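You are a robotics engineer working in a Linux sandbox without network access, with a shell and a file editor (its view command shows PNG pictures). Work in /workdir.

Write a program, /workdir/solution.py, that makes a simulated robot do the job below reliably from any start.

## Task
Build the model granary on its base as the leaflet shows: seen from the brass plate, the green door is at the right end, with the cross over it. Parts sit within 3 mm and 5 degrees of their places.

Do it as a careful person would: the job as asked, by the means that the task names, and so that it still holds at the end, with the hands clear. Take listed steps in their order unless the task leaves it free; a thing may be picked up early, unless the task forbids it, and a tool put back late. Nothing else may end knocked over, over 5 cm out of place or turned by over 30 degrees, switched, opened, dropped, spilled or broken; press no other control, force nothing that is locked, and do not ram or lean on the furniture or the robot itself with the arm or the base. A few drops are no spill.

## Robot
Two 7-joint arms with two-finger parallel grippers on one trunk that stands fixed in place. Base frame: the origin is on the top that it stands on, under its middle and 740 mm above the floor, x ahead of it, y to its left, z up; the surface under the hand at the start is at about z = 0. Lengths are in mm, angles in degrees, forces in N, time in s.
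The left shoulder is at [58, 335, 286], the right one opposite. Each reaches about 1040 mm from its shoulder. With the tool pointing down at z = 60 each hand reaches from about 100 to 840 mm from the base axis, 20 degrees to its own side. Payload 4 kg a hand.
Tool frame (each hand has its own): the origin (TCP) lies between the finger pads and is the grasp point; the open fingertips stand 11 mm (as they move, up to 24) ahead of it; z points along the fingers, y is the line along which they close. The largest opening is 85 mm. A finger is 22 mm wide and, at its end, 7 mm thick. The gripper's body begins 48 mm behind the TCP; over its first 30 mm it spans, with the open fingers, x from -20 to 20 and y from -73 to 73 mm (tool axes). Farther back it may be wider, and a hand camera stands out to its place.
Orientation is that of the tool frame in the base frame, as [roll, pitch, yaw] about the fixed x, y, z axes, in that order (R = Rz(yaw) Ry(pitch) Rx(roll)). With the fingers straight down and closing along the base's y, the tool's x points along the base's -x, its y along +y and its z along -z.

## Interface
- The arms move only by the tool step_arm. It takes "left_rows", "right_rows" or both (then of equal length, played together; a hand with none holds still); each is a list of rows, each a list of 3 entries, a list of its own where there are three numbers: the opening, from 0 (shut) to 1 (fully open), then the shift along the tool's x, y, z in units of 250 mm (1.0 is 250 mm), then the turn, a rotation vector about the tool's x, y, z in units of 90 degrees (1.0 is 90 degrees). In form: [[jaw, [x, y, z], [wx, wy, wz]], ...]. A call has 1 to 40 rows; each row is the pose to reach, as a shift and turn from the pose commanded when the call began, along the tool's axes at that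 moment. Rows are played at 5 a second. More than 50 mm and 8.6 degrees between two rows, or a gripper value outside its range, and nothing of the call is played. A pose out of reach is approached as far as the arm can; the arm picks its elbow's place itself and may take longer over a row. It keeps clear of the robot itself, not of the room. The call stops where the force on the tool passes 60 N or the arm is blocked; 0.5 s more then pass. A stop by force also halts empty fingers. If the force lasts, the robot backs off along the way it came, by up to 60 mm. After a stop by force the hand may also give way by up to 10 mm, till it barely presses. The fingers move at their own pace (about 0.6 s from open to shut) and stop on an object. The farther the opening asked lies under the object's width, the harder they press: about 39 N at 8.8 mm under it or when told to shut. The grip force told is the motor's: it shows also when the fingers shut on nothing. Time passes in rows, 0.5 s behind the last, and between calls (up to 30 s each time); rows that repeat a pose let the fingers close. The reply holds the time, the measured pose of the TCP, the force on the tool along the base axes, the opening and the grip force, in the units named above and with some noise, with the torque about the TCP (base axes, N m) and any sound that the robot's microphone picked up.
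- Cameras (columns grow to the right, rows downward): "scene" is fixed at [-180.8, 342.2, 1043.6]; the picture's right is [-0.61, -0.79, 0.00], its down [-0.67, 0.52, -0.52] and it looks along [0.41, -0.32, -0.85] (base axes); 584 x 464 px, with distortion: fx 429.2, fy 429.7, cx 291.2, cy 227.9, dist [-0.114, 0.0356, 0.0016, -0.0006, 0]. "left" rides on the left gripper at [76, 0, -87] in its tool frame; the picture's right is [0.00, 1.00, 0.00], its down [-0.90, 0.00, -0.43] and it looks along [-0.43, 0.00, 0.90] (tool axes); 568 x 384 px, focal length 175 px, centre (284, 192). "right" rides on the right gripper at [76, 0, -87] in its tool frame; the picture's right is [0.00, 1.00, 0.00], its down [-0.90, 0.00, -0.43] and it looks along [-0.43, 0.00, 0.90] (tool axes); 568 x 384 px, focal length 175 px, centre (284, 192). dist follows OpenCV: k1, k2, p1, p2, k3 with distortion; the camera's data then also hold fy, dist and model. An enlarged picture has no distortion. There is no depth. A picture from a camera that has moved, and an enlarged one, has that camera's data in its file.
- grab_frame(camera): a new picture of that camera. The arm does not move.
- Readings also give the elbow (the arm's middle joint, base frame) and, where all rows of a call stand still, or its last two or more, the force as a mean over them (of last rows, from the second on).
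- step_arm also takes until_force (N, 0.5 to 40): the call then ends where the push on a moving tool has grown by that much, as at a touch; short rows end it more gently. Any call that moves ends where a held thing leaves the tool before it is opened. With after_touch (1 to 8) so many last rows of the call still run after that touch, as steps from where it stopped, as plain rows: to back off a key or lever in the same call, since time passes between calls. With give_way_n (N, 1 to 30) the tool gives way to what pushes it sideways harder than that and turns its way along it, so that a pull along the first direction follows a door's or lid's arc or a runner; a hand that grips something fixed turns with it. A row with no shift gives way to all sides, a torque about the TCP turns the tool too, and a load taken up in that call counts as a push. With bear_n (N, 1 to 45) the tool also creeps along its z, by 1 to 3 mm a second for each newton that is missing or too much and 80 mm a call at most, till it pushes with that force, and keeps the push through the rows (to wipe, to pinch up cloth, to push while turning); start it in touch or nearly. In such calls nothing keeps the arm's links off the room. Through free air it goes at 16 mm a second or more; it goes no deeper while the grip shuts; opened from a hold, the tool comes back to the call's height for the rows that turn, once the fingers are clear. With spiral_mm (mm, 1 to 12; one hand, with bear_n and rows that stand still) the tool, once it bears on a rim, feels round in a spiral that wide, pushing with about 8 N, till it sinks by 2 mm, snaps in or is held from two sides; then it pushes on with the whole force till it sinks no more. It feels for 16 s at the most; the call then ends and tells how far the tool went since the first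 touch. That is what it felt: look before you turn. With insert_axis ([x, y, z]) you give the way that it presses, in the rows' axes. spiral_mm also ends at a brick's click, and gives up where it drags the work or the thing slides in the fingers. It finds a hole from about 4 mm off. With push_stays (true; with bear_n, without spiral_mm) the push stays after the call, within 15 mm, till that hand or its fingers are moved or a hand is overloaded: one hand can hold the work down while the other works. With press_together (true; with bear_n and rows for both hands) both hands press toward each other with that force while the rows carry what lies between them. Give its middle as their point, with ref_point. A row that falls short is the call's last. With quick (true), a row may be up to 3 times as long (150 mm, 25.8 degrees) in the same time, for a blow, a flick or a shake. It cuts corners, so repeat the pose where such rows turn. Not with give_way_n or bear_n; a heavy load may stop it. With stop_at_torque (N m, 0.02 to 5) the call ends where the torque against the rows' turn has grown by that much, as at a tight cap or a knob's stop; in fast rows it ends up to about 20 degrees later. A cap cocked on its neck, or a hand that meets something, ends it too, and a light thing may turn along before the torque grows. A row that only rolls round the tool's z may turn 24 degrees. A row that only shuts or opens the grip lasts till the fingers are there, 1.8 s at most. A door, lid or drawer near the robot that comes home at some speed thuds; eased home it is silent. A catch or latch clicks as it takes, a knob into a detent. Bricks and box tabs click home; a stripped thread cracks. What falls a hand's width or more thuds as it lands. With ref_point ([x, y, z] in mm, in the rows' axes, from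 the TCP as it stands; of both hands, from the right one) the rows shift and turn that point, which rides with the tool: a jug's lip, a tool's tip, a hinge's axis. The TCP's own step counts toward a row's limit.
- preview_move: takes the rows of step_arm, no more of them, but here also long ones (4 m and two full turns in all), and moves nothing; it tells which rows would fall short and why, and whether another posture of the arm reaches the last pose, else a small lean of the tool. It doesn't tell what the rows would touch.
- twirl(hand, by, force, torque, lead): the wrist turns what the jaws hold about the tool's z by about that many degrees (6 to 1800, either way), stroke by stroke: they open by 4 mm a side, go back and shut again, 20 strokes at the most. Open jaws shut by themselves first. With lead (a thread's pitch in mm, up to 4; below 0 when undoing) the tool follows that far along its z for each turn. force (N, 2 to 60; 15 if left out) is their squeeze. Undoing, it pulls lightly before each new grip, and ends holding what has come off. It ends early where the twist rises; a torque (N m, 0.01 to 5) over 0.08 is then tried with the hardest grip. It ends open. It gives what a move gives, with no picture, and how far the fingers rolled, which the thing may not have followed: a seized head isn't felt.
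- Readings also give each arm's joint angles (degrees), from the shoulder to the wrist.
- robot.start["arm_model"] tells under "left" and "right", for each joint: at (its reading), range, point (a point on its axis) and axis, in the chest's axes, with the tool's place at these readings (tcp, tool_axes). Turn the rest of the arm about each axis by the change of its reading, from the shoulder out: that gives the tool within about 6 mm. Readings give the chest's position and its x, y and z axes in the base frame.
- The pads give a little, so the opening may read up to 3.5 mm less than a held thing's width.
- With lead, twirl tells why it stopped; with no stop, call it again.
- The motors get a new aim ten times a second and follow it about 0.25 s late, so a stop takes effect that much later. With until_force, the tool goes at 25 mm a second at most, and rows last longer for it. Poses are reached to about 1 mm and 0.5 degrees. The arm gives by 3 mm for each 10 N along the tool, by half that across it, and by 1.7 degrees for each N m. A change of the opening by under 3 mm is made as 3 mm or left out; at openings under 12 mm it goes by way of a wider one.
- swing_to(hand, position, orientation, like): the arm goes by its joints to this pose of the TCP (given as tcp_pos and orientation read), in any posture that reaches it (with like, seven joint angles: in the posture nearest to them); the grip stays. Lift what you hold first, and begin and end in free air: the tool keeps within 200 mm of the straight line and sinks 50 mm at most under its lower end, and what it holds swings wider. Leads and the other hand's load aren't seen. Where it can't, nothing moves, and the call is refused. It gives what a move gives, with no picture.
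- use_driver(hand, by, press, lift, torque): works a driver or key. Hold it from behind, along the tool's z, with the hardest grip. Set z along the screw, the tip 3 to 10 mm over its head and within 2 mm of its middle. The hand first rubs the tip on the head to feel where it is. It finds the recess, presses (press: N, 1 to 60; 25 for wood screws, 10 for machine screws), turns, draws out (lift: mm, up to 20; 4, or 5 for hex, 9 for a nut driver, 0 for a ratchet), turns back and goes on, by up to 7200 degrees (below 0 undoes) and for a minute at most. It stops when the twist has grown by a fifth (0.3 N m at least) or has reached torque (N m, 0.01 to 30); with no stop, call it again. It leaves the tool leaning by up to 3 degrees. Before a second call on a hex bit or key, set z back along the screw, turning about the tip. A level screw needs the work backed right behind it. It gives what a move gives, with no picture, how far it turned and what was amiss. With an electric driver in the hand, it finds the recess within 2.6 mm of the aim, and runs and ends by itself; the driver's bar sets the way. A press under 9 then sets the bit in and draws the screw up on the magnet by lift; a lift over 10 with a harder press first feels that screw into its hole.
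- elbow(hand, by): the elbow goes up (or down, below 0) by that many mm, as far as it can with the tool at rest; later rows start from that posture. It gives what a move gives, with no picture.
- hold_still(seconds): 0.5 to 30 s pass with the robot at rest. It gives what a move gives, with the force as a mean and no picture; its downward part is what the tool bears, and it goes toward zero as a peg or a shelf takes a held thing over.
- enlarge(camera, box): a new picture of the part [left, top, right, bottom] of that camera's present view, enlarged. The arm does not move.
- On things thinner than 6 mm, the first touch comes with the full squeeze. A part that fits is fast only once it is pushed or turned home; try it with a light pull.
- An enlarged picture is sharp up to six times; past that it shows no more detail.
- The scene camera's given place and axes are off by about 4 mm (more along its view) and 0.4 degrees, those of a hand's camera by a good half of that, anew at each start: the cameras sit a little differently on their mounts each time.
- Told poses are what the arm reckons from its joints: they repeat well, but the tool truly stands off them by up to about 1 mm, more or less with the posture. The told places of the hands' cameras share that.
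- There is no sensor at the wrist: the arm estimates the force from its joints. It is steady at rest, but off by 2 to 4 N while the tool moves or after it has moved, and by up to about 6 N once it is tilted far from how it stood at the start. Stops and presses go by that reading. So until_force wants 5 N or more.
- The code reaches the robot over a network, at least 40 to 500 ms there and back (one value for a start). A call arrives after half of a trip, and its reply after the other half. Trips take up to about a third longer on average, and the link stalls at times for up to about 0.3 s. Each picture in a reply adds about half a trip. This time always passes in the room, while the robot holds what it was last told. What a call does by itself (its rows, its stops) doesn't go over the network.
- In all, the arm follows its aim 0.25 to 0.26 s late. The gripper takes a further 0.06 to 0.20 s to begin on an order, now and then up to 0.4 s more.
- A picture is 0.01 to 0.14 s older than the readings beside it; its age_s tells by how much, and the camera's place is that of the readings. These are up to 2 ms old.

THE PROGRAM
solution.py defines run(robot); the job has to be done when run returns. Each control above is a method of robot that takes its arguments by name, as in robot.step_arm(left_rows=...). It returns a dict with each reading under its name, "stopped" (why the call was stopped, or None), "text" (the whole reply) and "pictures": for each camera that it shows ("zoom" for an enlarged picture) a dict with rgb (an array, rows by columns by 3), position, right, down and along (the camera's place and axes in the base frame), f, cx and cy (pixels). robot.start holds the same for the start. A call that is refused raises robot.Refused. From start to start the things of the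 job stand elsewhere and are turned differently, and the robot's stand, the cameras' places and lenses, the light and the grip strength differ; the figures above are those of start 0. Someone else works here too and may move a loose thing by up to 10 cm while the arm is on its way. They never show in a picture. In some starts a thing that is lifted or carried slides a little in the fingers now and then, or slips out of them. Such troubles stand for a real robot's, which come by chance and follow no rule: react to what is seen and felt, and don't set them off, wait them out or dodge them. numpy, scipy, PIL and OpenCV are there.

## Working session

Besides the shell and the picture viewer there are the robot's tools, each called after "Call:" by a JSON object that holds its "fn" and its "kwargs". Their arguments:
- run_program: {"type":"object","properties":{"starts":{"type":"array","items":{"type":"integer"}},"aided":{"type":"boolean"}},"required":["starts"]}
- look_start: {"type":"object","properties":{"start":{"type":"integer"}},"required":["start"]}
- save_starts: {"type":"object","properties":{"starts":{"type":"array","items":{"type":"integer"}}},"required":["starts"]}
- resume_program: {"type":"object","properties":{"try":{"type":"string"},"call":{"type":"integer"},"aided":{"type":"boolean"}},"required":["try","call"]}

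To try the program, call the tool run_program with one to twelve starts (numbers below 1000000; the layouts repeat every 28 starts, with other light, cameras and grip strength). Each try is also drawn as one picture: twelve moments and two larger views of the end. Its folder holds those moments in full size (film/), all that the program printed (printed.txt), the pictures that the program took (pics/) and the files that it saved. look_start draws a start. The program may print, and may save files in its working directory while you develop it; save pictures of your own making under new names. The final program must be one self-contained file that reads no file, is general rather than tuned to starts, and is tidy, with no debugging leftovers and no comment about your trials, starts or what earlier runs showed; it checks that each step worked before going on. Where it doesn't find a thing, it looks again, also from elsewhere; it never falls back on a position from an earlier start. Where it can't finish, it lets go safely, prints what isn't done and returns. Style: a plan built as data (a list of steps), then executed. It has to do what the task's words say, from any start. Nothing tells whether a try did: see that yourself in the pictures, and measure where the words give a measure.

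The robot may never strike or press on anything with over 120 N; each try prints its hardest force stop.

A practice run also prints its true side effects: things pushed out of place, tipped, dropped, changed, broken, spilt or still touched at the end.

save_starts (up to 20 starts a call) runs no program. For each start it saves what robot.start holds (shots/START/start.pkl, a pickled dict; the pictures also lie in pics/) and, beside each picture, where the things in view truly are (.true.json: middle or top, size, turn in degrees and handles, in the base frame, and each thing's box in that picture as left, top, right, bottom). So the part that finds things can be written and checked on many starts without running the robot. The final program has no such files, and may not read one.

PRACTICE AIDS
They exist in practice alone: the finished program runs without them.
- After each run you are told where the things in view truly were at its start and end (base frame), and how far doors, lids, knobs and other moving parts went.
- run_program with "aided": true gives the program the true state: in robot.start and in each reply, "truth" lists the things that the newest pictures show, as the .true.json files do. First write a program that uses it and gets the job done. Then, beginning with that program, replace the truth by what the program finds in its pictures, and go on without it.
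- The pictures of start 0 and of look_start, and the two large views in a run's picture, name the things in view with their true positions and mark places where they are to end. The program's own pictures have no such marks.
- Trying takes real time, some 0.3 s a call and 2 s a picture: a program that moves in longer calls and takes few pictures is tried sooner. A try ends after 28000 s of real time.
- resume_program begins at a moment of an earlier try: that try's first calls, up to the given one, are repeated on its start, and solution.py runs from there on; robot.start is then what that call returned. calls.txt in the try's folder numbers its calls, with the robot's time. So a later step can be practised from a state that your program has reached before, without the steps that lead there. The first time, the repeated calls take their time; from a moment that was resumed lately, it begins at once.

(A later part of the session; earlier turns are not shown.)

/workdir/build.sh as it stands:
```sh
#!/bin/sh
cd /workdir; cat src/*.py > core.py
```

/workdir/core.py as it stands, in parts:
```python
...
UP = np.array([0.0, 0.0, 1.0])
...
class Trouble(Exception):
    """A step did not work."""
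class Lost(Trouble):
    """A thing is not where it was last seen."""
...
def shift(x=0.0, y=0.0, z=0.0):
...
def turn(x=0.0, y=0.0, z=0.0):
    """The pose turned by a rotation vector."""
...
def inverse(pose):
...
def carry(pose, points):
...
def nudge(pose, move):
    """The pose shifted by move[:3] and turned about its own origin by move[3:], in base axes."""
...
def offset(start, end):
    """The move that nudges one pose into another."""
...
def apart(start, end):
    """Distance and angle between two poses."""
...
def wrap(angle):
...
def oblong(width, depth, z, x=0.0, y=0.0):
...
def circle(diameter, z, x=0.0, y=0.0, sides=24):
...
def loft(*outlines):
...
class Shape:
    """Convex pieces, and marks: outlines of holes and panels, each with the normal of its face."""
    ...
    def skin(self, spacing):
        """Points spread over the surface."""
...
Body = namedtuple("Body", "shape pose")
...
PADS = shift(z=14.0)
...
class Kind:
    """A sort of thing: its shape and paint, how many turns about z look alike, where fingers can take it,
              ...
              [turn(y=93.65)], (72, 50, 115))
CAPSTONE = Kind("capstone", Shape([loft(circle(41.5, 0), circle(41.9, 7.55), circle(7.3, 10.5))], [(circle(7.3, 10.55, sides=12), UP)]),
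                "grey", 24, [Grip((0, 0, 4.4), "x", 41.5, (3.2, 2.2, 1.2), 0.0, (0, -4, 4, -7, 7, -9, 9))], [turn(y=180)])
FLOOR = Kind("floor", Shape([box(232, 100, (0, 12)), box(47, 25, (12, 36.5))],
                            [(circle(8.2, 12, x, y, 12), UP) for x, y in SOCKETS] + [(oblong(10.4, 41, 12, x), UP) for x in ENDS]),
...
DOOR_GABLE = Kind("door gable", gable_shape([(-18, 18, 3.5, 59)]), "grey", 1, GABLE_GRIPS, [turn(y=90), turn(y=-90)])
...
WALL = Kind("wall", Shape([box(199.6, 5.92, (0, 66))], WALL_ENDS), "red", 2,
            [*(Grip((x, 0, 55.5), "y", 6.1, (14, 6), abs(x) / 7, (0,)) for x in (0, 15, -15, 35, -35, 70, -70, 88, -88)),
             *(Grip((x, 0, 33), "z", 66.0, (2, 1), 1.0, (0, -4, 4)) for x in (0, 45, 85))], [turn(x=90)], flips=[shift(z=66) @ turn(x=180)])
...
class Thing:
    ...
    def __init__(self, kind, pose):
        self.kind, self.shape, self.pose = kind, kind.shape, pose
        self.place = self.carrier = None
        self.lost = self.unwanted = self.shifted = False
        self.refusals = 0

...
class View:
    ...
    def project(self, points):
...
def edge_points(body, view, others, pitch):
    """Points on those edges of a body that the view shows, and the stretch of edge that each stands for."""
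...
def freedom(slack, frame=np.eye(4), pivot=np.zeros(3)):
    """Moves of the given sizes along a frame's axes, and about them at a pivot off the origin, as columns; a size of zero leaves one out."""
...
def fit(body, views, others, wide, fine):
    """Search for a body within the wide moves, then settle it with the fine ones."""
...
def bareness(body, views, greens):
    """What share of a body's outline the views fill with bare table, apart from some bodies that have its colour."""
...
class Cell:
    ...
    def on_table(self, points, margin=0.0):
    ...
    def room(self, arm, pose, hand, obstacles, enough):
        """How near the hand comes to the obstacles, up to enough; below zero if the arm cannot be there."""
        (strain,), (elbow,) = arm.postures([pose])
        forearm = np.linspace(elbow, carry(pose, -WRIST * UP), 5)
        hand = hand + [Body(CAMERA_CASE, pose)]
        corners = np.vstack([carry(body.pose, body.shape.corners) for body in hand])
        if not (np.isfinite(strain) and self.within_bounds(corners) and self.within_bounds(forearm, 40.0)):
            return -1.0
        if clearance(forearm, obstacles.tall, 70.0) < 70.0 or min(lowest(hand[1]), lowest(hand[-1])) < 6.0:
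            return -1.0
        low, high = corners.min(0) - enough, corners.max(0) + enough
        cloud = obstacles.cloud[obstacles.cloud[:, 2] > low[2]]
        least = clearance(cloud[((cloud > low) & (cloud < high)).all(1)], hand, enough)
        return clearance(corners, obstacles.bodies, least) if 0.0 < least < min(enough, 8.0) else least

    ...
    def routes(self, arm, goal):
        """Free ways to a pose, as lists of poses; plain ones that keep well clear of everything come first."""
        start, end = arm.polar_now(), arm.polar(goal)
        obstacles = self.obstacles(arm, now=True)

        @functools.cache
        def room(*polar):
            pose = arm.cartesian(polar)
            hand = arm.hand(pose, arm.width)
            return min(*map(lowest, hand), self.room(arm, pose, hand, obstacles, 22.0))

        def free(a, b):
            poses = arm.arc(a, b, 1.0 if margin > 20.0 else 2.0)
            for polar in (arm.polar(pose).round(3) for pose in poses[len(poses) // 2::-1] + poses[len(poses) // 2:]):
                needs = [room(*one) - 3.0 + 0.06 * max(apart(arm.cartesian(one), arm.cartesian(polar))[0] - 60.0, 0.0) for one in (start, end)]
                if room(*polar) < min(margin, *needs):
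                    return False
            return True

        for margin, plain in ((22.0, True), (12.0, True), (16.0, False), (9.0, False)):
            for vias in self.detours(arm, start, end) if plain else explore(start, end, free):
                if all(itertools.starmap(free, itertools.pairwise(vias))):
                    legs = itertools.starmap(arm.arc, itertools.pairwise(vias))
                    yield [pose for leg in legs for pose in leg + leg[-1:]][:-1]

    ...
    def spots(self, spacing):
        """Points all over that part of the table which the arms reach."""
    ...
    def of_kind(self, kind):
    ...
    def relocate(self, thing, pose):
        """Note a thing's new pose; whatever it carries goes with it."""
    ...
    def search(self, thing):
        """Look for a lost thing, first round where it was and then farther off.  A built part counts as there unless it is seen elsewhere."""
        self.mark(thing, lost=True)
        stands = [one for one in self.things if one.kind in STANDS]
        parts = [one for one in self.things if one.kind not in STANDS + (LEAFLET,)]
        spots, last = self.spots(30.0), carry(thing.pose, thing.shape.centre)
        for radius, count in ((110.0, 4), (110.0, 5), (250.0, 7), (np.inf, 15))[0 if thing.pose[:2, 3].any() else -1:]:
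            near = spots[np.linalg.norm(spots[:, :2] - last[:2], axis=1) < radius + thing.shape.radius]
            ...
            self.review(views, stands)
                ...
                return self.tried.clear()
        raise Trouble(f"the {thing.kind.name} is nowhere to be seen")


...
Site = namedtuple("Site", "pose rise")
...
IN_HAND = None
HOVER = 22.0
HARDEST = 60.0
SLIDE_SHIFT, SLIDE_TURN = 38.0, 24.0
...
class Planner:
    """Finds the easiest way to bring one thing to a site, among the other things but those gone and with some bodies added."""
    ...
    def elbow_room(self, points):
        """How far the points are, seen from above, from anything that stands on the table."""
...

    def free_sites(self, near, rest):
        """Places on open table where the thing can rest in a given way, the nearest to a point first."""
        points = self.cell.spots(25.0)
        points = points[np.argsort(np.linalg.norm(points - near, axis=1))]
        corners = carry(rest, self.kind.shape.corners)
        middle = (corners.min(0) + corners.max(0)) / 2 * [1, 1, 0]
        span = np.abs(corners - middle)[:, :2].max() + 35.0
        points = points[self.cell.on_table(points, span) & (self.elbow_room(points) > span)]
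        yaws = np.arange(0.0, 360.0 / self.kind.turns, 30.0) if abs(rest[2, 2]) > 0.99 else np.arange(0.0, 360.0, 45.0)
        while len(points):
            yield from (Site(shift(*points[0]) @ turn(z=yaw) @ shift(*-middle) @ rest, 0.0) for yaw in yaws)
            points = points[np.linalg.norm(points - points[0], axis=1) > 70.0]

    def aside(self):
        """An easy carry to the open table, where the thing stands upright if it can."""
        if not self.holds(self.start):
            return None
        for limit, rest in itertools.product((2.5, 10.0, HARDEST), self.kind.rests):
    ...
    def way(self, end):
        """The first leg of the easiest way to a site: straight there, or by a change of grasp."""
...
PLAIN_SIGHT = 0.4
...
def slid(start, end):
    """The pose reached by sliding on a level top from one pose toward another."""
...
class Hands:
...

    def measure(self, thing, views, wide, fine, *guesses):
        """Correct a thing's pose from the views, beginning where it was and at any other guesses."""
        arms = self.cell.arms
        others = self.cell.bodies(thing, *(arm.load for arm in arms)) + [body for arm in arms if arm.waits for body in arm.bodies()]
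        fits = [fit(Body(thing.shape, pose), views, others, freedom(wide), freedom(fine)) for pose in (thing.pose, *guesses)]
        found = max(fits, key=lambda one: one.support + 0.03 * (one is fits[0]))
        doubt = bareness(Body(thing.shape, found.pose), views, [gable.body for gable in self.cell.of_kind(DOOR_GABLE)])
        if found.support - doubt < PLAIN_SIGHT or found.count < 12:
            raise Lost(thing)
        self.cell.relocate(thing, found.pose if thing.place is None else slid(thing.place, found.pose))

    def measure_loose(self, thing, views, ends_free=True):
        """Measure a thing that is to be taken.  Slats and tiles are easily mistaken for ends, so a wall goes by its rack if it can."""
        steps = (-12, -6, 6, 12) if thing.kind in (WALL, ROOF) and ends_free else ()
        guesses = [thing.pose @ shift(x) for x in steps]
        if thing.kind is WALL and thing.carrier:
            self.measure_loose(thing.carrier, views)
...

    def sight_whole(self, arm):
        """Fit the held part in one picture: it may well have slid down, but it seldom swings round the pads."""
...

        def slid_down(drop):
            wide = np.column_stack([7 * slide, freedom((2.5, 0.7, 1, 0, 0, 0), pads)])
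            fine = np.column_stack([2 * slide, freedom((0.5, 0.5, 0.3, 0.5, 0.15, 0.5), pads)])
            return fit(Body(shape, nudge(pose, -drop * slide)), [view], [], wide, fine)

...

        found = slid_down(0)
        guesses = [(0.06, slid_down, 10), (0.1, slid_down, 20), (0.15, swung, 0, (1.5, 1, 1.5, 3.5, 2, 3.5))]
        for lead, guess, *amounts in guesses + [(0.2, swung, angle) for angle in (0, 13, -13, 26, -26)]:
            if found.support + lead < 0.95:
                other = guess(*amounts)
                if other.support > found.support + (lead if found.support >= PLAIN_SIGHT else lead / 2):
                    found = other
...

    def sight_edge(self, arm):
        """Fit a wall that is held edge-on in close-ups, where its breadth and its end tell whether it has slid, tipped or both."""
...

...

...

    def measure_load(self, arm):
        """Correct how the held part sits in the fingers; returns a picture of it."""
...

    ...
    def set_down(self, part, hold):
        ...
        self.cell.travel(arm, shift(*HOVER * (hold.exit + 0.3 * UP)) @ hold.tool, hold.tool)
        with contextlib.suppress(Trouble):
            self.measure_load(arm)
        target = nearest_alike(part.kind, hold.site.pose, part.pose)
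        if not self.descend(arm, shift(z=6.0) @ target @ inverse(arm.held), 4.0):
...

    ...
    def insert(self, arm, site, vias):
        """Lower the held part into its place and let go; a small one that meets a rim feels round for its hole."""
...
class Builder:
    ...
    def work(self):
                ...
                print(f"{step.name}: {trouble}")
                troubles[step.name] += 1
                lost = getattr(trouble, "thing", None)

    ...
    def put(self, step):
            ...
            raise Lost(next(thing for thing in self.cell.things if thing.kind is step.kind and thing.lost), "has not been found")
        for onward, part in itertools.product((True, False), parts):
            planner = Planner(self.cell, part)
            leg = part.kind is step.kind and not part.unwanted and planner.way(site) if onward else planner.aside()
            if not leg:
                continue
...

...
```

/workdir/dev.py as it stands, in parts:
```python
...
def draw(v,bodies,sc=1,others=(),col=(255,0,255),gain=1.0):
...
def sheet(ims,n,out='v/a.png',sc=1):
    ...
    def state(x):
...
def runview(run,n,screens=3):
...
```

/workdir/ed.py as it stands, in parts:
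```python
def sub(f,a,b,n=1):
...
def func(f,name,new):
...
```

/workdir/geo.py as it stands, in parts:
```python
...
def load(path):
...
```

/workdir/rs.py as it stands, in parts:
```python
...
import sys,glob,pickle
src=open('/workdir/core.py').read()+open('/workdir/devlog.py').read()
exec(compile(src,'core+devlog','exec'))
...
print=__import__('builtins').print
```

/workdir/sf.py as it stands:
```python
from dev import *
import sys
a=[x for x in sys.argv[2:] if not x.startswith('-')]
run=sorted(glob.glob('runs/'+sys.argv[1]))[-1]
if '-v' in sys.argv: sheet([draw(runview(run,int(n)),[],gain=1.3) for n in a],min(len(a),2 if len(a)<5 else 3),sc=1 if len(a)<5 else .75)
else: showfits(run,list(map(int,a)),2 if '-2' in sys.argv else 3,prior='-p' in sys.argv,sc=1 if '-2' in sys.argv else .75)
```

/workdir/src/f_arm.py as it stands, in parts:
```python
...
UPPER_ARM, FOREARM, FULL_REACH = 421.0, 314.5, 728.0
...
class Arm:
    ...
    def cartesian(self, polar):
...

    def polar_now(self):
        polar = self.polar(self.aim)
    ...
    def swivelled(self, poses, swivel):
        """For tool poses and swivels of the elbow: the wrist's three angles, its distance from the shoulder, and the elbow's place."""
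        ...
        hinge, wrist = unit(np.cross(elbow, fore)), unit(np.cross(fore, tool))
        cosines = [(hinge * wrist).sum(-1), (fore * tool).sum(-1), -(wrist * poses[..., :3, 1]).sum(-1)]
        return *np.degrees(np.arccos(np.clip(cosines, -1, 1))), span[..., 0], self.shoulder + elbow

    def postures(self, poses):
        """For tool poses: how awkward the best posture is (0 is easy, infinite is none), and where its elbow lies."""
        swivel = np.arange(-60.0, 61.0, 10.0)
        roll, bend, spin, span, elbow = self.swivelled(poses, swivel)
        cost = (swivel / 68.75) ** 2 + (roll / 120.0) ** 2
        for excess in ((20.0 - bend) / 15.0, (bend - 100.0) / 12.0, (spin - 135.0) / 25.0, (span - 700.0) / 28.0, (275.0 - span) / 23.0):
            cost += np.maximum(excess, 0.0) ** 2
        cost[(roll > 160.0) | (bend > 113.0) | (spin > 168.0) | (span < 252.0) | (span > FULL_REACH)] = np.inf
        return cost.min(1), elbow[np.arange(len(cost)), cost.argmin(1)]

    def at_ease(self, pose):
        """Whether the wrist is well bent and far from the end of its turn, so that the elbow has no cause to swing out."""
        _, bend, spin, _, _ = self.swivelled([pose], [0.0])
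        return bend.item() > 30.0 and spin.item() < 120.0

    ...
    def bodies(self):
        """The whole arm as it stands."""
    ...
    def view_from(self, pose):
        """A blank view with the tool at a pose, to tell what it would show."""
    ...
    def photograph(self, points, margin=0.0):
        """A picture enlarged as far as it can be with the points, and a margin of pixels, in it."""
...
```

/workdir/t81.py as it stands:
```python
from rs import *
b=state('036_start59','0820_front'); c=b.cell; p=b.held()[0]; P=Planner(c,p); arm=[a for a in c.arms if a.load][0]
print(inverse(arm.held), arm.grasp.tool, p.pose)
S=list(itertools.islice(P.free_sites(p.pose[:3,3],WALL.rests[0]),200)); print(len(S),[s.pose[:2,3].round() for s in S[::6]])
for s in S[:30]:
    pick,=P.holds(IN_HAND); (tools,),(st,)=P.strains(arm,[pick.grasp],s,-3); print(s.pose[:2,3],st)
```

```bash
cd /workdir && cat > /tmp/p.py <<'EOF'
import sys; sys.path.insert(0,'/workdir')
from ed import *
# winding
sub('f','''        cosines = [(hinge * wrist).sum(-1), (fore * tool).sum(-1), -(wrist * poses[..., :3, 1]).sum(-1)]
        return *np.degrees(np.arccos(np.clip(cosines, -1, 1))), span[..., 0], self.shoulder + elbow
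''','''        roll, bend = np.arccos(np.clip([(hinge * wrist).sum(-1), (fore * tool).sum(-1)], -1, 1))
        spin = np.arctan2((wrist * poses[..., :3, 0]).sum(-1), -(wrist * poses[..., :3, 1]).sum(-1))
        return *np.degrees([roll, bend, spin]), span[..., 0], self.shoulder + elbow
''')
func('f','postures','''
    def postures(self, poses):
        """For tool poses: how awkward the best posture is (0 is easy, infinite is none), its elbow's place and its wrist's spin."""
        swivel = np.arange(-60.0, 61.0, 10.0)
        roll, bend, spin, span, elbow = self.swivelled(poses, swivel)
        cost = (swivel / 68.75) ** 2 + (roll / 120.0) ** 2
        for excess in ((20.0 - bend) / 15.0, (bend - 100.0) / 12.0, (abs(spin) - 135.0) / 25.0, (span - 700.0) / 28.0, (275.0 - span) / 23.0):
            cost += np.maximum(excess, 0.0) ** 2
        cost[(roll > 160.0) | (bend > 113.0) | (abs(spin) > 168.0) | (span < 252.0) | (span > FULL_REACH)] = np.inf
        best = np.arange(len(cost)), cost.argmin(1)
        return cost[best], elbow[best], spin[best]
''')
sub('f','spin.item() < 120.0','abs(spin.item()) < 120.0')
func('f','polar_now','''
    def wound(self, pose, spin):
        """A pose in polar form, its spin counted the way round that comes nearest to a spin of the wrist."""
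        polar = self.polar(pose)
        polar[5] = spin + wrap(polar[5] - spin)
        return polar

    def polar_now(self):
        return self.wound(self.aim, -self.side * (self.joints[6] + self.joints[4] * np.cos(np.radians(self.joints[5]))))
''')
sub('h','(strain,), (elbow,) = arm.postures([pose])','(strain,), (elbow,), _ = arm.postures([pose])')
sub('h','start, end = arm.polar_now(), arm.polar(goal)','start, end = arm.polar_now(), arm.wound(goal, *arm.postures([goal])[2])')
# free sites by outline
func('i','free_sites','''
    def free_sites(self, near, rest):
        """Places on open table where the thing can rest in a given way, the nearest to a point first."""
        outline = carry(rest, self.kind.shape.skin(12.0))
        middle = (outline.min(0) + outline.max(0)) / 2 * [1, 1, 0]
        points = self.cell.spots(25.0)
        points = points[self.elbow_room(points) > np.ptp(outline[:, :2], axis=0).min() / 2 + BERTH]
        points = points[np.argsort(np.linalg.norm(points - near, axis=1))]
        yaws = np.arange(0.0, 360.0 / self.kind.turns, 30.0) if abs(rest[2, 2]) > 0.99 else np.arange(0.0, 360.0, 45.0)
        taken = {yaw: [] for yaw in yaws}
        for point, yaw in itertools.product(points, yaws):
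            if all(np.linalg.norm(point - other) > 70.0 for other in taken[yaw]):
                move = shift(*point) @ turn(z=yaw) @ shift(*-middle)
                if self.cell.on_table(carry(move, outline), BERTH).all() and self.elbow_room(carry(move, outline)).min() > BERTH:
                    taken[yaw].append(point)
                    yield Site(move @ rest, 0.0)
''')
sub('i','HOVER = 22.0\n','HOVER, BERTH = 22.0, 36.0\n')
# capstone's underside
sub('c','''CAPSTONE = Kind("capstone", Shape([loft(circle(41.5, 0), circle(41.9, 7.55), circle(7.3, 10.5))], [(circle(7.3, 10.55, sides=12), UP)]),
''','''CAPSTONE = Kind("capstone", Shape([loft(circle(41.5, 0), circle(41.9, 7.55), circle(7.3, 10.5))],
                                  [(circle(7.3, 10.55, sides=12), UP), (circle(7.3, -0.05, sides=12), -UP)]),
''')
# the wall in the hand
func('k','sight_edge','''
    def sight_edge(self, arm, touched):
        """Fit a wall that is held edge-on in close-ups.  It may have slid; it has hardly tipped unless it was touched or hangs off its middle."""
        pose, pads, whole = arm.pose @ arm.held, arm.pose @ PADS, arm.view_from(arm.pose)
        points = np.vstack([edge_points(Body(WALL.shape, pose), whole, [], 2.0)[0], carry(arm.pose, oblong(22, 6, 24))])
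        rows = whole.project(points)[:, 1]
        bands = [points[(rows >= top) & (rows < bottom)] for top, bottom in itertools.pairwise(np.linspace(rows.min(), 220.0, 4))]
        views = [arm.photograph(np.vstack([band + 8.0 * UP, band - 12.0 * UP]), margin=6.0) for band in bands if len(band)]
        for view in views:
            view.screens = view.screens[:2]

        def fitted(start, wide, fine=(0.7, 0.5, 10, 0.2, 10, 0.5)):
            return fit(Body(WALL.shape, start), views, [], *(freedom(slack, start, (pads - start)[:3, 3]) for slack in (wide, fine)))

        slid_down = fitted(pose, (0.7, 0.7, 10, 0, 0, 0), (0.7, 0.5, 6, 0.2, 0.1, 0.5))
        tipped = fitted(pose, (0.7, 0.7, 0, 0, 12, 0), (0.7, 0.5, 0.2, 0.2, 6, 0.5))
        lead = 0.005 if touched or abs((inverse(pose) @ pads)[0, 3]) > 10.0 else 0.06
        found = tipped if tipped.support > slid_down.support + lead else slid_down
        starts = [found.pose] + [pads @ turn(y=angle) @ inverse(pads) @ pose for angle in (12, -12, 24, -24, 36, -36) if found.support < 0.7]
        both = max((fitted(start, (0.7, 0.7, 4, 0, 6, 0)) for start in starts), key=lambda one: one.support)
        return both if both.support > found.support + 0.04 else found, views[0]
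''')
func('k','measure_load','''
    def measure_load(self, arm, touched=False):
        """Correct how the held part sits in the fingers; returns a picture of it."""
        part = arm.load
        found, view = self.sight_edge(arm, touched) if part.kind is WALL and arm.width < 10.0 else self.sight_whole(arm)
        as_expected = apart(found.pose, arm.pose @ arm.held)[0] < 1.5
        if found.support + 0.1 * as_expected < PLAIN_SIGHT:
            part.unwanted = True
            raise Trouble(f"the {part.kind.name} does not sit in the fingers as it should")
        arm.held, part.pose = inverse(arm.pose) @ found.pose, found.pose
        return view
''')
sub('k','''            with contextlib.suppress(Trouble):
                self.measure_load(arm)
        error =''','''            with contextlib.suppress(Trouble):
                self.measure_load(arm, touched=True)
        error =''')
EOF
python3 /tmp/p.py && sh build.sh && export OMP_NUM_THREADS=1 && cat > t84.py <<'EOF'
"capstone side test on recorded in-hand views"
from dev import *
import sys
D=[]
for g in sys.argv[1:]:
  for run in sorted(glob.glob('runs/'+g)):
    F=pickle.load(open(f'{run}/fits.pkl','rb')); last=None; prev=None
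    for i,f in enumerate(F):
        first=prev is not None and prev['who']=='measure' and prev['kind']=='capstone'; prev=f
        if f['kind']!='capstone' or f['who']!='slid_down' or not first: continue
        v=runview(run,f['views'][0],2); pose=f['prior']
        s=[fit(Body(CAPSTONE.shape,p),[v],[],f['wide'],f['fine']).support for p in (pose,pose@shift(z=7.55)@turn(x=180))]
        D.append((s[0]-s[1],s[0],s[1],run[5:],i))
D.sort()
for d in D[:14]: print('%.2f %.2f %.2f %s %d'%d)
print(len(D),np.percentile([d[0] for d in D],[10,50,90]))
EOF
python3 t84.py '036*' '035*'; python3 - <<'EOF'
import sys; sys.path.insert(0,'/workdir')
from rs import *
b=state('036_start80',3)
for a in b.cell.arms:
    for s in (60,-100):
        p=a.cartesian([400,20,200,0,0,s]); print(s,a.postures([p])[2])
EOF
```

```text
-0.21 0.51 0.72 036_start80 123
-0.11 0.42 0.53 036_start80 152
-0.09 0.23 0.33 036_start80 133
0.00 0.09 0.08 035_start52 140
0.03 0.52 0.49 035_start47 168
0.09 0.58 0.49 036_start78 198
0.09 0.54 0.45 036_start75 185
0.11 0.57 0.46 035_start47 102
0.11 0.74 0.63 036_start62 129
0.11 0.46 0.35 035_start50 267
0.12 0.56 0.44 036_start78 229
0.13 0.54 0.41 035_start50 236
0.13 0.45 0.32 035_start50 318
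0.14 0.64 0.50 035_start55 185
150 [0.16 0.24 0.28]
60 [60.]
-100 [-100.]
60 [60.]
-100 [-100.]
```

```bash
cd /workdir && export OMP_NUM_THREADS=1 && sed -i "s/first=prev is not None and prev\['who'\]=='measure' and prev\['kind'\]=='capstone'; prev=f/first=prev is not None and prev['views']!=f['views'] and not (prev['who']=='measure' and prev['kind']=='capstone'); prev=f/" t84.py && python3 t84.py '036*' '035*' '034*' '033*'; python3 sf.py 035_start47 168; cp v/a.png v/b.png; grep -E "fit#1(6[7-9]|7[0-7]) " runs/035_start47/log.txt | cut -c1-140
```

```text
-0.06 0.31 0.37 036_start57 245
-0.01 0.38 0.40 036_start80 142
0.03 0.50 0.47 035_start50 337
0.03 0.56 0.52 035_start50 328
0.04 0.58 0.54 035_start54 333
0.04 0.51 0.47 036_start75 204
0.06 0.58 0.52 035_start54 324
0.07 0.58 0.51 035_start46 214
0.08 0.54 0.47 035_start55 195
0.08 0.60 0.52 036_start75 195
0.08 0.55 0.47 035_start55 204
0.08 0.55 0.47 036_start78 265
0.08 0.53 0.45 036_start61 133
0.09 0.62 0.53 036_start61 256
271 [0.12 0.17 0.24]
[422 699s]    fit#167 measure capstone moved [-0.85  0.02  0.25  0.    0.    0.68] su 0.82 n 209
[428 706s]    fit#168 slid_down capstone moved [ 0.13 -0.07 -0.36  0.01 -0.04  0.  ] su 0.52 n 179
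[428 706s]    fit#169 slid_down capstone moved [ 0.17  0.29  9.51  0.03 -0.12  0.01] su 0.50 n 179
[428 706s]    fit#170 slid_down capstone moved [ 0.12 -0.3  -7.52 -0.    0.01 -0.  ] su 0.12 n 142
[428 706s]    fit#171 swung capstone moved [ 0.25 -0.71 -0.17 -0.12 -0.    0.07] su 0.53 n 179
[428 706s]    fit#172 swung capstone moved [ 0.24 -0.7  -0.17 -0.11  0.02  0.07] su 0.54 n 179
[428 706s]    fit#173 swung capstone moved [-0.56  2.29 -0.92 12.07  3.25 -0.02] su 0.52 n 179
[428 706s]    fit#174 swung capstone moved [ 0.69 -2.15 -3.41 -0.04 -0.24 -0.01] su 0.27 n 189
[428 706s]    fit#175 swung capstone moved [ 1.17 -2.99 -3.64 -7.62 -2.32  0.19] su 0.17 n 158
[428 706s]    fit#176 swung capstone moved [ 0.9  -2.76 -1.47 -2.71 -0.98 -0.06] su 0.20 n 198
[461 763s]    fit#177 measure capstone moved [-0.3   0.75  1.17 -0.    0.   -0.39] su 0.77 n 192
```

```bash
cd /workdir && export OMP_NUM_THREADS=1 && cat > t85.py <<'EOF'
from dev import *
ims=[]
for run,i in (('036_start80',152),('036_start80',142),('036_start80',133),('036_start57',245)):
    run='runs/'+run; f=pickle.load(open(f'{run}/fits.pkl','rb'))[i]; v=runview(run,f['views'][0],2)
    p=f['prior']@shift(z=7.55)@turn(x=180) if i!=245 else f['prior']
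    r=fit(Body(CAPSTONE.shape,p),[v],[],freedom((3,3,5,5,5,0)),freedom((2,2,2,3,3,0))); print(r.support,offset(p,r.pose))
    ims.append(draw(v,[Body(CAPSTONE.shape,r.pose)]))
sheet(ims,2)
EOF
python3 t85.py; ./lg.sh 036_start57 500 560 | grep -B3 -A8 "fit#245"
```

```text
0.5344053485960323 [-0.07  0.28  0.92  0.18 -0.23  0.01]
0.5890325052139718 [-0.16 -0.87  0.22  3.35  1.86 -0.02]
0.5822655008083257 [-0.95  1.25 -0.64  2.78 -0.14 -0.04]
0.6813018199032264 [ 0.26  0.51 -0.58  2.75 -1.63  0.02]
```

View /workdir/v/a.png

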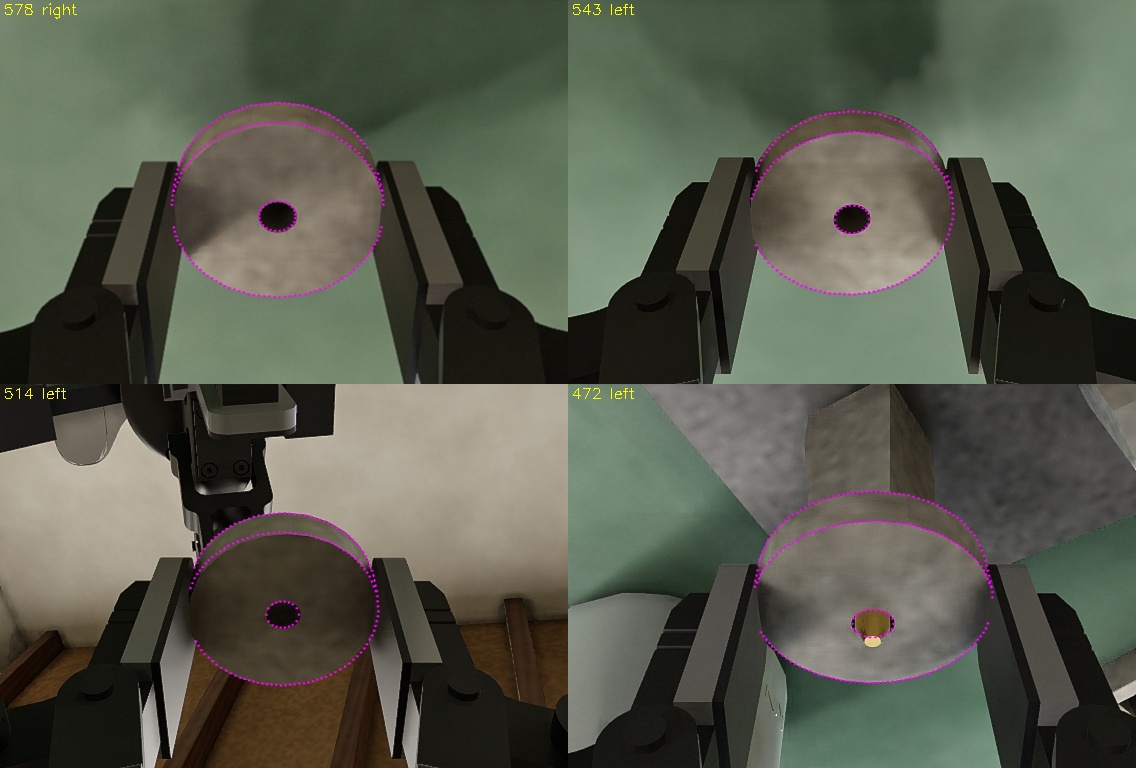

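```bash
cd /workdir && cat > /tmp/p.py <<'EOF'
import sys; sys.path.insert(0,'/workdir')
from ed import *
sub('k','def sight_whole(self, arm):','def sight_whole(self, arm, touched):')
sub('k','''        def slid_down(drop):
''','''        def slid_down(drop, flip=np.eye(4)):
''')
sub('k','nudge(pose, -drop * slide))','nudge(pose @ flip, -drop * slide))')
sub('k','''        found = slid_down(0)
''','''        found = slid_down(0)
        if arm.load.kind is CAPSTONE and not touched:
            other = slid_down(0, RIM_FLIP)
            if other.support > max(found.support, PLAIN_SIGHT) + 0.05:
                found, pose = other, pose @ RIM_FLIP
''')
sub('k','self.sight_edge(arm, touched) if part.kind is WALL and arm.width < 10.0 else self.sight_whole(arm)','(self.sight_edge if part.kind is WALL and arm.width < 10.0 else self.sight_whole)(arm, touched)')
sub('c','''FLOOR = Kind(''','''# Turned over like this, a capstone looks the same but for the place of its hole.
RIM_FLIP = shift(z=7.55) @ turn(x=180)
FLOOR = Kind(''')
func('k','measure','''
    def measure(self, thing, views, wide, fine, *guesses):
        """Correct a thing's pose from the views, beginning where it was and at any other guesses.
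        A built thing keeps its pose if it is hidden, or if searches for it have twice led back to the same doubt."""
        arms = self.cell.arms
        others = self.cell.bodies(thing, *(arm.load for arm in arms)) + [body for arm in arms if arm.waits for body in arm.bodies()]
        fits = [fit(Body(thing.shape, pose), views, others, freedom(wide), freedom(fine)) for pose in (thing.pose, *guesses)]
        found = max(fits, key=lambda one: one.support + 0.03 * (one is fits[0]))
        doubt = bareness(Body(thing.shape, found.pose), views, [gable.body for gable in self.cell.of_kind(DOOR_GABLE)])
        if found.support - doubt >= PLAIN_SIGHT and found.count >= 12:
            self.cell.relocate(thing, found.pose if thing.place is None else slid(thing.place, found.pose))
            thing.doubts = 0
        elif thing.place is None or found.count >= 12 and thing.doubts < 2:
            thing.doubts += 1
            raise Lost(thing)
''')
sub('c','self.refusals = 0','self.refusals = self.doubts = 0')
sub('l','''        for onward, part in itertools.product((True, False), parts):
            planner = Planner(self.cell, part)
            leg = part.kind is step.kind and not part.unwanted and planner.way(site) if onward else planner.aside()
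''','''        for onward, part in itertools.product((False, True) if parts[0].unwanted else (True, False), parts):
            planner = Planner(self.cell, part)
            leg = part.kind is step.kind and planner.way(site) if onward else planner.aside()
''')
EOF
python3 /tmp/p.py && sh build.sh && export OMP_NUM_THREADS=1 && python3 t81.py 2>&1 | sed -n 11,18p | cut -c1-400; cat res.py e15.py; grep -n "PRINT" runs/036_start{75,81,58}/log.txt
```

```text
200 [array([180., -45.]), array([180., -95.]), array([130., -45.]), array([130., -70.]), array([130., 180.]), array([ 205., -195.]), array([ 180., -195.]), array([155., 255.]), array([ 30., 105.]), array([ 55., 205.]), array([ 30., 180.]), array([  30., -170.]), array([ 280., -345.]), array([ -20., -195.]), array([130., 405.]), array([ 255., -395.]), array([130., 430.]), array([155., 480.]), array
[180.32 -44.68] [0.24 0.06  inf  inf]
[205.32 -94.68] [ inf 0.05  inf  inf]
[330.32 205.32] [2.28 2.35  inf  inf]
[ 230.32 -119.68] [ inf 0.05  inf  inf]
[ 230.32 -119.68] [ inf 0.05  inf  inf]
[355.32 205.32] [2.32 2.31  inf  inf]
[180.32 -94.68] [0.94 0.07  inf  inf]
"res.py RUN CALL tail.py : solution.py that goes on from a saved state (for resume_program)"
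import sys,glob,pickle,zlib,base64,cv2
run='/workdir/runs/'+sys.argv[1]; st=pickle.load(open(run+'/start.pkl','rb')); st.pop('truth',None)
for p in st['pictures'].values(): p['rgb']=cv2.imencode('.jpg',p['rgb'])[1]
S=pickle.load(open(sorted(glob.glob(run+'/states/%04d_*'%int(sys.argv[2])))[0],'rb'))
blob=base64.b64encode(zlib.compress(pickle.dumps((st,S))))
open('/workdir/solution.py','w').write(open('/workdir/core.py').read()+open('/workdir/devlog.py').read()+'''
def resumed(robot):
    st,S=pickle.loads(zlib.decompress(base64.b64decode(%r)))
    for p in st['pictures'].values(): p['rgb']=cv2.imdecode(p['rgb'],-1)
    pickle.dump(st,open('start.pkl','wb'))
    return restore(Spy(robot),st,S)
'''%blob+''.join(open(f).read() for f in sys.argv[3:]))
def run(robot):
    "go on with the work from the saved state, for a few steps"
    global PLAN
    b=resumed(robot); PLAN=PLAN[:b.done+STEPS]
    try: b.work()
    except Trouble as e: print('STOP',e)
    except Exception: print('CRASH'); log(traceback.format_exc())
    keep(b,'end'); _print('built',len(b.built)-1,'t %.0f'%NOW[0],' | '.join(SUMMARY)[-600:])
STEPS=1
runs/036_start75/log.txt:583:[707 922s] PRINT roof: the roof is not where it was
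runs/036_start75/log.txt:710:[894 1171s] PRINT The granary is built.
runs/036_start81/log.txt:452:[504 796s] PRINT floor: the floor is not where it was
runs/036_start81/log.txt:702:[825 1319s] PRINT The granary is built.
runs/036_start58/log.txt:154:[293 356s] PRINT capstone 1: the capstone is not where it was
runs/036_start58/log.txt:195:[361 432s] PRINT capstone 2: the capstone slipped out of the fingers
runs/036_start58/log.txt:516:[778 907s] PRINT roof: the roof slipped out of the fingers
runs/036_start58/log.txt:582:[889 1040s] PRINT pinnacle: the pinnacle is not where it was
runs/036_start58/log.txt:613:[967 1132s] PRINT The granary is built.
```

```bash
cd /workdir && sed -n 1,50p src/a_geom.py; ls runs/036_start78/states | sed -n 30,36p; ls runs/036_start80/states | grep -n "04[4-9]"
```

```text
"""Build the model granary on its base, as its leaflet shows.

The hand cameras survey the table, and every thing is found by matching its known shape.  Each part
is then measured, picked up, measured again in the hand beside its seat, lowered by feel and checked.
Lengths are in mm and angles in degrees; a pose is a 4 x 4 matrix in the robot's base frame.
"""
import contextlib
import functools
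import itertools
from collections import Counter, namedtuple

import cv2
import numpy as np
from scipy import ndimage
from scipy.spatial import ConvexHull, cKDTree
from scipy.spatial.distance import cdist
from scipy.spatial.transform import Rotation

UP = np.array([0.0, 0.0, 1.0])
DOWN = np.diag([-1.0, 1.0, -1.0, 1.0])


class Trouble(Exception):
    """A step did not work."""


class Lost(Trouble):
    """A thing is not where it was last seen."""

    def __init__(self, thing, how="is not where it was"):
        super().__init__(f"the {thing.kind.name} {how}")
        self.thing = thing


# ---------------------------------------------------------------- poses

def shift(x=0.0, y=0.0, z=0.0):
    pose = np.eye(4)
    pose[:3, 3] = x, y, z
    return pose


def turn(x=0.0, y=0.0, z=0.0):
    """The pose turned by a rotation vector."""
    pose = np.eye(4)
    pose[:3, :3] = Rotation.from_rotvec([x, y, z], degrees=True).as_matrix()
    return pose


def inverse(pose):
0544_plain_gable.pkl
0564_plain_gable.pkl
0586_front_wall.pkl
0602_front_wall.pkl
0617_recover.pkl
0635_front_wall.pkl
0650_recover.pkl
20:0443_recover.pkl
21:0464_capstone_1.pkl
22:0483_capstone_1.pkl
```

```bash
cd /workdir && cat > /tmp/p.py <<'EOF'
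import sys; sys.path.insert(0,'/workdir')
from ed import *
sub('a','''    """A step did not work."""
''','''    """A step did not work.  The weight tells how far this counts toward giving up."""

    weight = 1


class Gone(Trouble):
    """A search of the whole table did not find a thing."""

    weight = 4
''')
sub('h','raise Trouble(f"the {thing.kind.name} is nowhere to be seen")','raise Gone(f"the {thing.kind.name} is nowhere to be seen")')
sub('l','troubles[step.name] += 1','troubles[step.name] += trouble.weight')
EOF
python3 /tmp/p.py && sh build.sh && python3 res.py 036_start59 787 e15.py
```

```text
(no output)
```

Call:
{"fn": "resume_program", "kwargs": {"try": "036_start59", "call": 787, "aided": true}}

```text
start 59: the program ran to its end; ended at 1053 s after 22 calls; force stops 0; side effects: none; picture: runs/037_start59/film.png
truly, at the start (base frame, mm): granary base middle [335.0, 65.0, 11.0], turned -17.0 degrees; granary pillar middle [239.0, 644.0, 39.0], turned -105.0 degrees; pillar capstone middle [212.0, 312.0, 6.0], turned 84.0 degrees; granary pillar middle [210.0, 241.0, 39.0], turned -150.0 degrees; pillar capstone middle [420.0, 696.0, 6.0], turned 161.0 degrees; granary pillar middle [386.0, 288.0, 39.0], turned 166.0 degrees; pillar capstone middle [292.0, 641.0, 6.0], turned -91.0 degrees; granary pillar middle [164.0, 167.0, 39.0], turned 91.0 degrees; pillar capstone middle [421.0, 382.0, 6.0], turned 162.0 degrees; granary pillar middle [332.0, 226.0, 39.0], turned 65.0 degrees; pillar capstone middle [452.0, 499.0, 6.0], turned 134.0 degrees; granary pillar middle [200.0, 573.0, 39.0], turned 119.0 degrees; pillar capstone middle [448.0, 585.0, 6.0], turned -158.0 degrees; granary floor middle [110.0, -136.0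, 19.0], turned -111.0 degrees; door gable middle [352.0, -143.0, 59.0], turned 80.0 degrees; plain gable middle [342.0, -198.0, 59.0], turned -100.0 degrees
truly, at the end (base frame, mm): granary base middle [335.0, 65.0, 11.0], turned -17.0 degrees; granary pillar middle [419.0, 70.0, 50.0], turned -107.0 degrees; pillar capstone middle [252.0, 60.0, 73.0], turned 37.0 degrees; granary pillar middle [270.0, 116.0, 50.0], turned 163.0 degrees; pillar capstone middle [420.0, 70.0, 73.0], turned 68.0 degrees; granary pillar middle [344.0, 93.0, 50.0], turned -17.0 degrees; pillar capstone middle [402.0, 15.0, 73.0], turned -95.0 degrees; granary pillar middle [253.0, 61.0, 50.0], turned 163.0 degrees; pillar capstone middle [270.0, 116.0, 73.0], turned -56.0 degrees; granary pillar middle [327.0, 37.0, 50.0], turned 73.0 degrees; pillar capstone middle [326.0, 38.0, 73.0], turned 160.0 degrees; granary pillar middle [402.0, 14.0, 50.0], turned 73.0 degrees; pillar capstone middle [345.0, 93.0, 73.0], turned 3.0 degrees; granary floor middle [335.0, 65.0, 97.0], turned -17.0 degrees; door gable middle [434.0, 34.0, 133.0], turned -18.0 degrees; plain gable middle [237.0, 96.0, 133.0], turned 162.0 degrees
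built 16 t 1052
```

```bash
cd /workdir && cut -c1-140 runs/037_start59/log.txt; python3 res.py 036_start59 804 e15.py
```

```text
[787 0s] STEP front wall
[794 1034s]    fit#0 measure door gable moved [-0.46  0.26 -0.16  0.    0.    0.06] su 0.79 n 272
[794 1034s]    fit#1 measure plain gable moved [-0.22 -0.08 -0.38  0.    0.   -0.14] su 0.73 n 134
[797 1034s]    fit#2 fitted wall moved [ 0.27  0.25 -4.62 -0.02  0.01 -0.21] su 0.88 n 344
[797 1034s]    fit#3 fitted wall moved [-3.35  1.32 -0.01  1.13  3.61 -0.14] su 0.87 n 348
[797 1034s]    fit#4 fitted wall moved [ 0.02  0.01 -0.21 -0.03 -0.11 -0.01] su 0.91 n 347
[798 1036s]    home_in err [ 0.26 -0.34  0.13  0.08  0.16 -0.21]
[799 1040s]    descend short 0.0 err [-0.22  0.45  0.03  0.08  0.16 -0.21] F [-0.7 -0.3  0.7]
[802 1040s]    fit#5 fitted wall moved [ 0.09 -0.06 -0.1   0.    0.   -0.  ] su 0.91 n 351
[802 1040s]    fit#6 fitted wall moved [-0.04 -0.02  0.01  0.05  0.15 -0.  ] su 0.91 n 351
[802 1040s]    fit#7 fitted wall moved [-0.72  0.22  0.85  0.23  0.71  0.01] su 0.91 n 352
[803 1047s]    descend short 0.0 err [ 0.21  0.46  0.08  0.04  0.18 -0.17] F [ 0.2 -1.4  1.5]
[809 1052s]    fit#8 measure wall moved [ 0.23 -0.14  0.07 -0.09 -0.27  0.05] su 0.88 n 269
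[809 1052s]    fit#9 measure wall moved [ 0.19  0.25 -0.1  -0.15 -0.09 -0.12] su 0.89 n 269
[809 1052s]  placed front wall off [ 0.21  0.37  0.    0.    0.   -0.12] in base [ -0.5  -38.15  91.  ]
```

Call:
{"fn": "resume_program", "kwargs": {"try": "036_start59", "call": 804, "aided": true}}

```text
start 59: the program ran to its end; ended at 1153 s after 85 calls; force stops 0; side effects: none; picture: runs/038_start59/film.png
truly, at the start (base frame, mm): granary base middle [335.0, 65.0, 11.0], turned -17.0 degrees; granary pillar middle [239.0, 644.0, 39.0], turned -105.0 degrees; pillar capstone middle [212.0, 312.0, 6.0], turned 84.0 degrees; granary pillar middle [210.0, 241.0, 39.0], turned -150.0 degrees; pillar capstone middle [420.0, 696.0, 6.0], turned 161.0 degrees; granary pillar middle [386.0, 288.0, 39.0], turned 166.0 degrees; pillar capstone middle [292.0, 641.0, 6.0], turned -91.0 degrees; granary pillar middle [164.0, 167.0, 39.0], turned 91.0 degrees; pillar capstone middle [421.0, 382.0, 6.0], turned 162.0 degrees; granary pillar middle [332.0, 226.0, 39.0], turned 65.0 degrees; pillar capstone middle [452.0, 499.0, 6.0], turned 134.0 degrees; granary pillar middle [200.0, 573.0, 39.0], turned 119.0 degrees; pillar capstone middle [448.0, 585.0, 6.0], turned -158.0 degrees; granary floor middle [110.0, -136.0, 19.0], turned -111.0 degrees; door gable middle [352.0, -143.0, 59.0], turned 80.0 degrees; plain gable middle [342.0, -198.0, 59.0], turned -100.0 degrees
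truly, at the end (base frame, mm): granary base middle [335.0, 65.0, 11.0], turned -17.0 degrees; granary pillar middle [419.0, 70.0, 50.0], turned -107.0 degrees; granary pillar middle [270.0, 116.0, 50.0], turned 163.0 degrees; pillar capstone middle [420.0, 70.0, 73.0], turned 68.0 degrees; granary pillar middle [344.0, 93.0, 50.0], turned -17.0 degrees; granary pillar middle [253.0, 61.0, 50.0], turned 163.0 degrees; pillar capstone middle [270.0, 116.0, 73.0], turned -56.0 degrees; granary pillar middle [327.0, 37.0, 50.0], turned 73.0 degrees; pillar capstone middle [345.0, 93.0, 73.0], turned 3.0 degrees; granary floor middle [335.0, 65.0, 97.0], turned -17.0 degrees; door gable middle [435.0, 34.0, 133.0], turned -17.0 degrees; plain gable middle [237.0, 96.0, 133.0], turned 163.0 degrees; roof cross middle [451.0, -94.0, 30.0], turned 121.0 degrees; slatted wall middle [325.0, 29.0, 124.0], turned 162.0 degrees; slatted wall middle [455.0, -274.0, 38.0], turned -99.0 degrees; granary roof middle [537.0, 363.0, 29.0], turned -99.0 degrees
built 16 t 1152 826:front wall: wall does not go in
```

```bash
cd /workdir && cut -c1-140 runs/038_start59/log.txt | head -60
```

```text
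[804 0s] STEP front wall
[807 1053s]    untwist right [ 30.  41. -48.  61.  27.  89.  58.]
[808 1056s]         -> [ 44.  35. -15.  62.   7.  85.  71.]
[813 1060s]    fit#0 measure door gable moved [ 0.67  0.54 -0.28  0.    0.   -0.04] su 0.63 n 125
[813 1060s]    fit#1 measure plain gable moved [ 0.75  0.79 -0.05  0.    0.    0.52] su 0.82 n 299
[816 1060s]    fit#2 fitted wall moved [ 0.05 -0.15 -1.34  0.   -0.    0.27] su 0.41 n 346
[816 1060s]    fit#3 fitted wall moved [-2.75  0.82  0.01  1.45  4.57  0.03] su 0.44 n 344
[816 1060s]    fit#4 fitted wall moved [-3.46  1.04 -1.1   1.39  4.44 -0.2 ] su 0.43 n 347
[816 1060s]    fit#5 fitted wall moved [-1.41  0.73  4.04  0.74  2.58 -0.32] su 0.33 n 356
[816 1060s]    fit#6 fitted wall moved [-5.58  1.67  0.37  2.14  6.94  0.33] su 0.38 n 342
[816 1060s]    fit#7 fitted wall moved [-1.78  1.13 -7.31 -0.05 -0.04  0.02] su 0.76 n 388
[816 1060s]    fit#8 fitted wall moved [-0.74 -0.32 -3.29  0.53  2.54  0.63] su 0.39 n 348
[816 1060s]    fit#9 fitted wall moved [-2.79  0.84  0.11  1.03  2.89  0.16] su 0.06 n 551
[816 1060s]    fit#10 fitted wall moved [-7.06  1.75 -1.99  2.4   8.82  0.55] su 0.35 n 359
[817 1064s]    home_in err [ 0.43  0.23  0.21  0.04 -0.32  0.22]
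[818 1068s]    descend short 0.0 err [-0.05  0.02  2.11 -0.2  -0.77 -0.01] F [ 0.3 -0.8  5. ]
[821 1068s]    fit#11 fitted wall moved [ 0.12 -0.26 -1.97 -0.06  0.01 -0.13] su 0.77 n 366
[821 1068s]    fit#12 fitted wall moved [-0.72  0.14 -0.05 -0.04  0.17  0.07] su 0.71 n 381
[821 1068s]    fit#13 fitted wall moved [-0.89  0.08 -0.22 -0.    0.63  0.05] su 0.79 n 370
[822 1073s]    step_arm STOP stopped in row 16 (right hand): the force on the tool changed by as much as was asked; the commanded pose now  
[822 1073s]    descend short 27.3 err [ 0.1  -0.12 27.29 -0.21 -0.59 -0.32] F [ 0.1 -1.6  2.5]
[825 1073s]    fit#14 fitted wall moved [ -0.37  -0.33 -12.34   0.    -0.01  -0.38] su 0.29 n 362
[825 1073s]    fit#15 fitted wall moved [ 11.53  -3.87   0.39  -4.17 -12.95  -0.03] su 0.55 n 329
[825 1073s]    fit#16 fitted wall moved [ 4.61 -1.39  9.12 -2.1  -6.41  0.07] su 0.48 n 330
[825 1073s]    fit#17 fitted wall moved [ 6.9  -2.88  3.84 -2.07 -6.65  0.26] su 0.11 n 624
[825 1073s]    fit#18 fitted wall moved [ 4.49 -1.5   6.19 -2.17 -6.68  0.05] su 0.62 n 329
[825 1073s]    fit#19 fitted wall moved [ 2.72 -0.61  0.82 -0.85 -2.15 -0.36] su 0.24 n 520
[825 1073s]    fit#20 fitted wall moved [-3.39  1.13  7.13  0.16  0.73  0.14] su 0.67 n 321
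[825 1073s]    fit#21 fitted wall moved [-1.77  0.77  2.57  0.8   3.05 -0.26] su 0.16 n 343
[825 1073s]    fit#22 fitted wall moved [-7.51  2.35 -5.62  3.35 10.3  -0.01] su 0.40 n 316
[826 1076s] PRINT front wall: the wall does not go in
[826 1076s] STEP front wall
[826 1076s]  set_down wall [180.32 -44.68   0.  ] up [0. 0. 1.] cost 0.0 tilt 2
[837 1090s]    fit#23 fitted wall moved [ 0.45 -1.23  1.41  0.01 -0.   -0.04] su 0.88 n 351
[837 1090s]    fit#24 fitted wall moved [ 0.87 -1.86 -0.02 -0.7  -0.42 -0.07] su 0.75 n 351
[837 1090s]    fit#25 fitted wall moved [ 0.29 -0.48 -1.01 -0.36 -0.2  -0.02] su 0.89 n 351
[838 1093s]    descend short 0.0 err [-0.99 -0.68  1.19  0.28  0.79  0.41] F [ 0.5 -0.5  1.2]
[839 1095s]    descend short 0.0 err [-0.29  0.02  3.59  0.71  1.05  0.51] F [ 1.1 -2.6  6.8]
[841 1098s] STEP front wall
[841 1098s]  pick wall [180.32 -44.68   0.  ] right cost 0.0 tilt 0 width 5.9 rise 0 exit [0. 0. 1.]
[850 1106s]    fit#26 measure wall moved [-0.66 -0.73 -0.11  0.    0.    0.57] su 0.86 n 238
[850 1106s]    fit#27 measure wall moved [-0.02 -1.61 -0.26  0.    0.    0.58] su 0.59 n 263
[850 1106s]    fit#28 measure wall moved [-3.65  4.45 -0.13  0.    0.    0.57] su 0.86 n 238
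[850 1106s]    fit#29 measure wall moved [ 2.34 -5.91 -0.09  0.    0.    0.57] su 0.86 n 238
[850 1106s]    fit#30 measure wall moved [ 0.64 -3.19 -0.31  0.    0.    0.58] su 0.65 n 211
[852 1108s]    home_in err [ 0.14 -0.09  0.95  0.14 -0.03  0.23]
[853 1110s]    descend short 0.0 err [-0.36  0.21  0.76  0.14 -0.03  0.23] F [-0.5  0.   1.6]
[854 1112s]    jaw -4.1 -> 6.0 33N F [-0.5  0.1  1.7]
[859 1114s]    fit#31 fitted wall moved [-0.23  0.08 -1.03  0.   -0.01  0.09] su 0.91 n 346
[859 1114s]    fit#32 fitted wall moved [-0.67  0.81 -0.01  0.73  0.42  0.09] su 0.92 n 347
[859 1114s]    fit#33 fitted wall moved [-0.04  0.05  0.09  0.05  0.03  0.01] su 0.91 n 348
[859 1114s] STEP front wall
[870 1130s]    fit#34 measure door gable moved [ 0.3   0.28 -0.24  0.    0.   -0.1 ] su 0.65 n 124
[870 1130s]    fit#35 measure plain gable moved [-0.29 -0.06 -1.11  0.    0.   -0.19] su 0.85 n 245
[873 1130s]    fit#36 fitted wall moved [ 0.41 -0.06  1.45  0.    0.   -0.1 ] su 0.94 n 344
[873 1130s]    fit#37 fitted wall moved [ 0.56 -0.05  0.02 -0.2  -0.62  0.01] su 0.87 n 347
[873 1130s]    fit#38 fitted wall moved [-0.34  0.11 -0.36  0.11  0.35 -0.  ] su 0.93 n 358
[878 1137s]    home_in err [ 0.41 -0.1   0.71 -0.01 -0.1  -0.04]
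[879 1141s]    descend short 0.0 err [-0.35  0.29  0.21 -0.01 -0.1  -0.04] F [-1.1 -1.   1.6]
[882 1141s]    fit#39 fitted wall moved [-0.03 -0.27  0.24  0.01 -0.   -0.02] su 0.94 n 348
```

```bash
cd /workdir && echo "STEPS=7" > /tmp/s7.py && python3 res.py 036_start78 602 e15.py /tmp/s7.py
```

```text
(no output)
```

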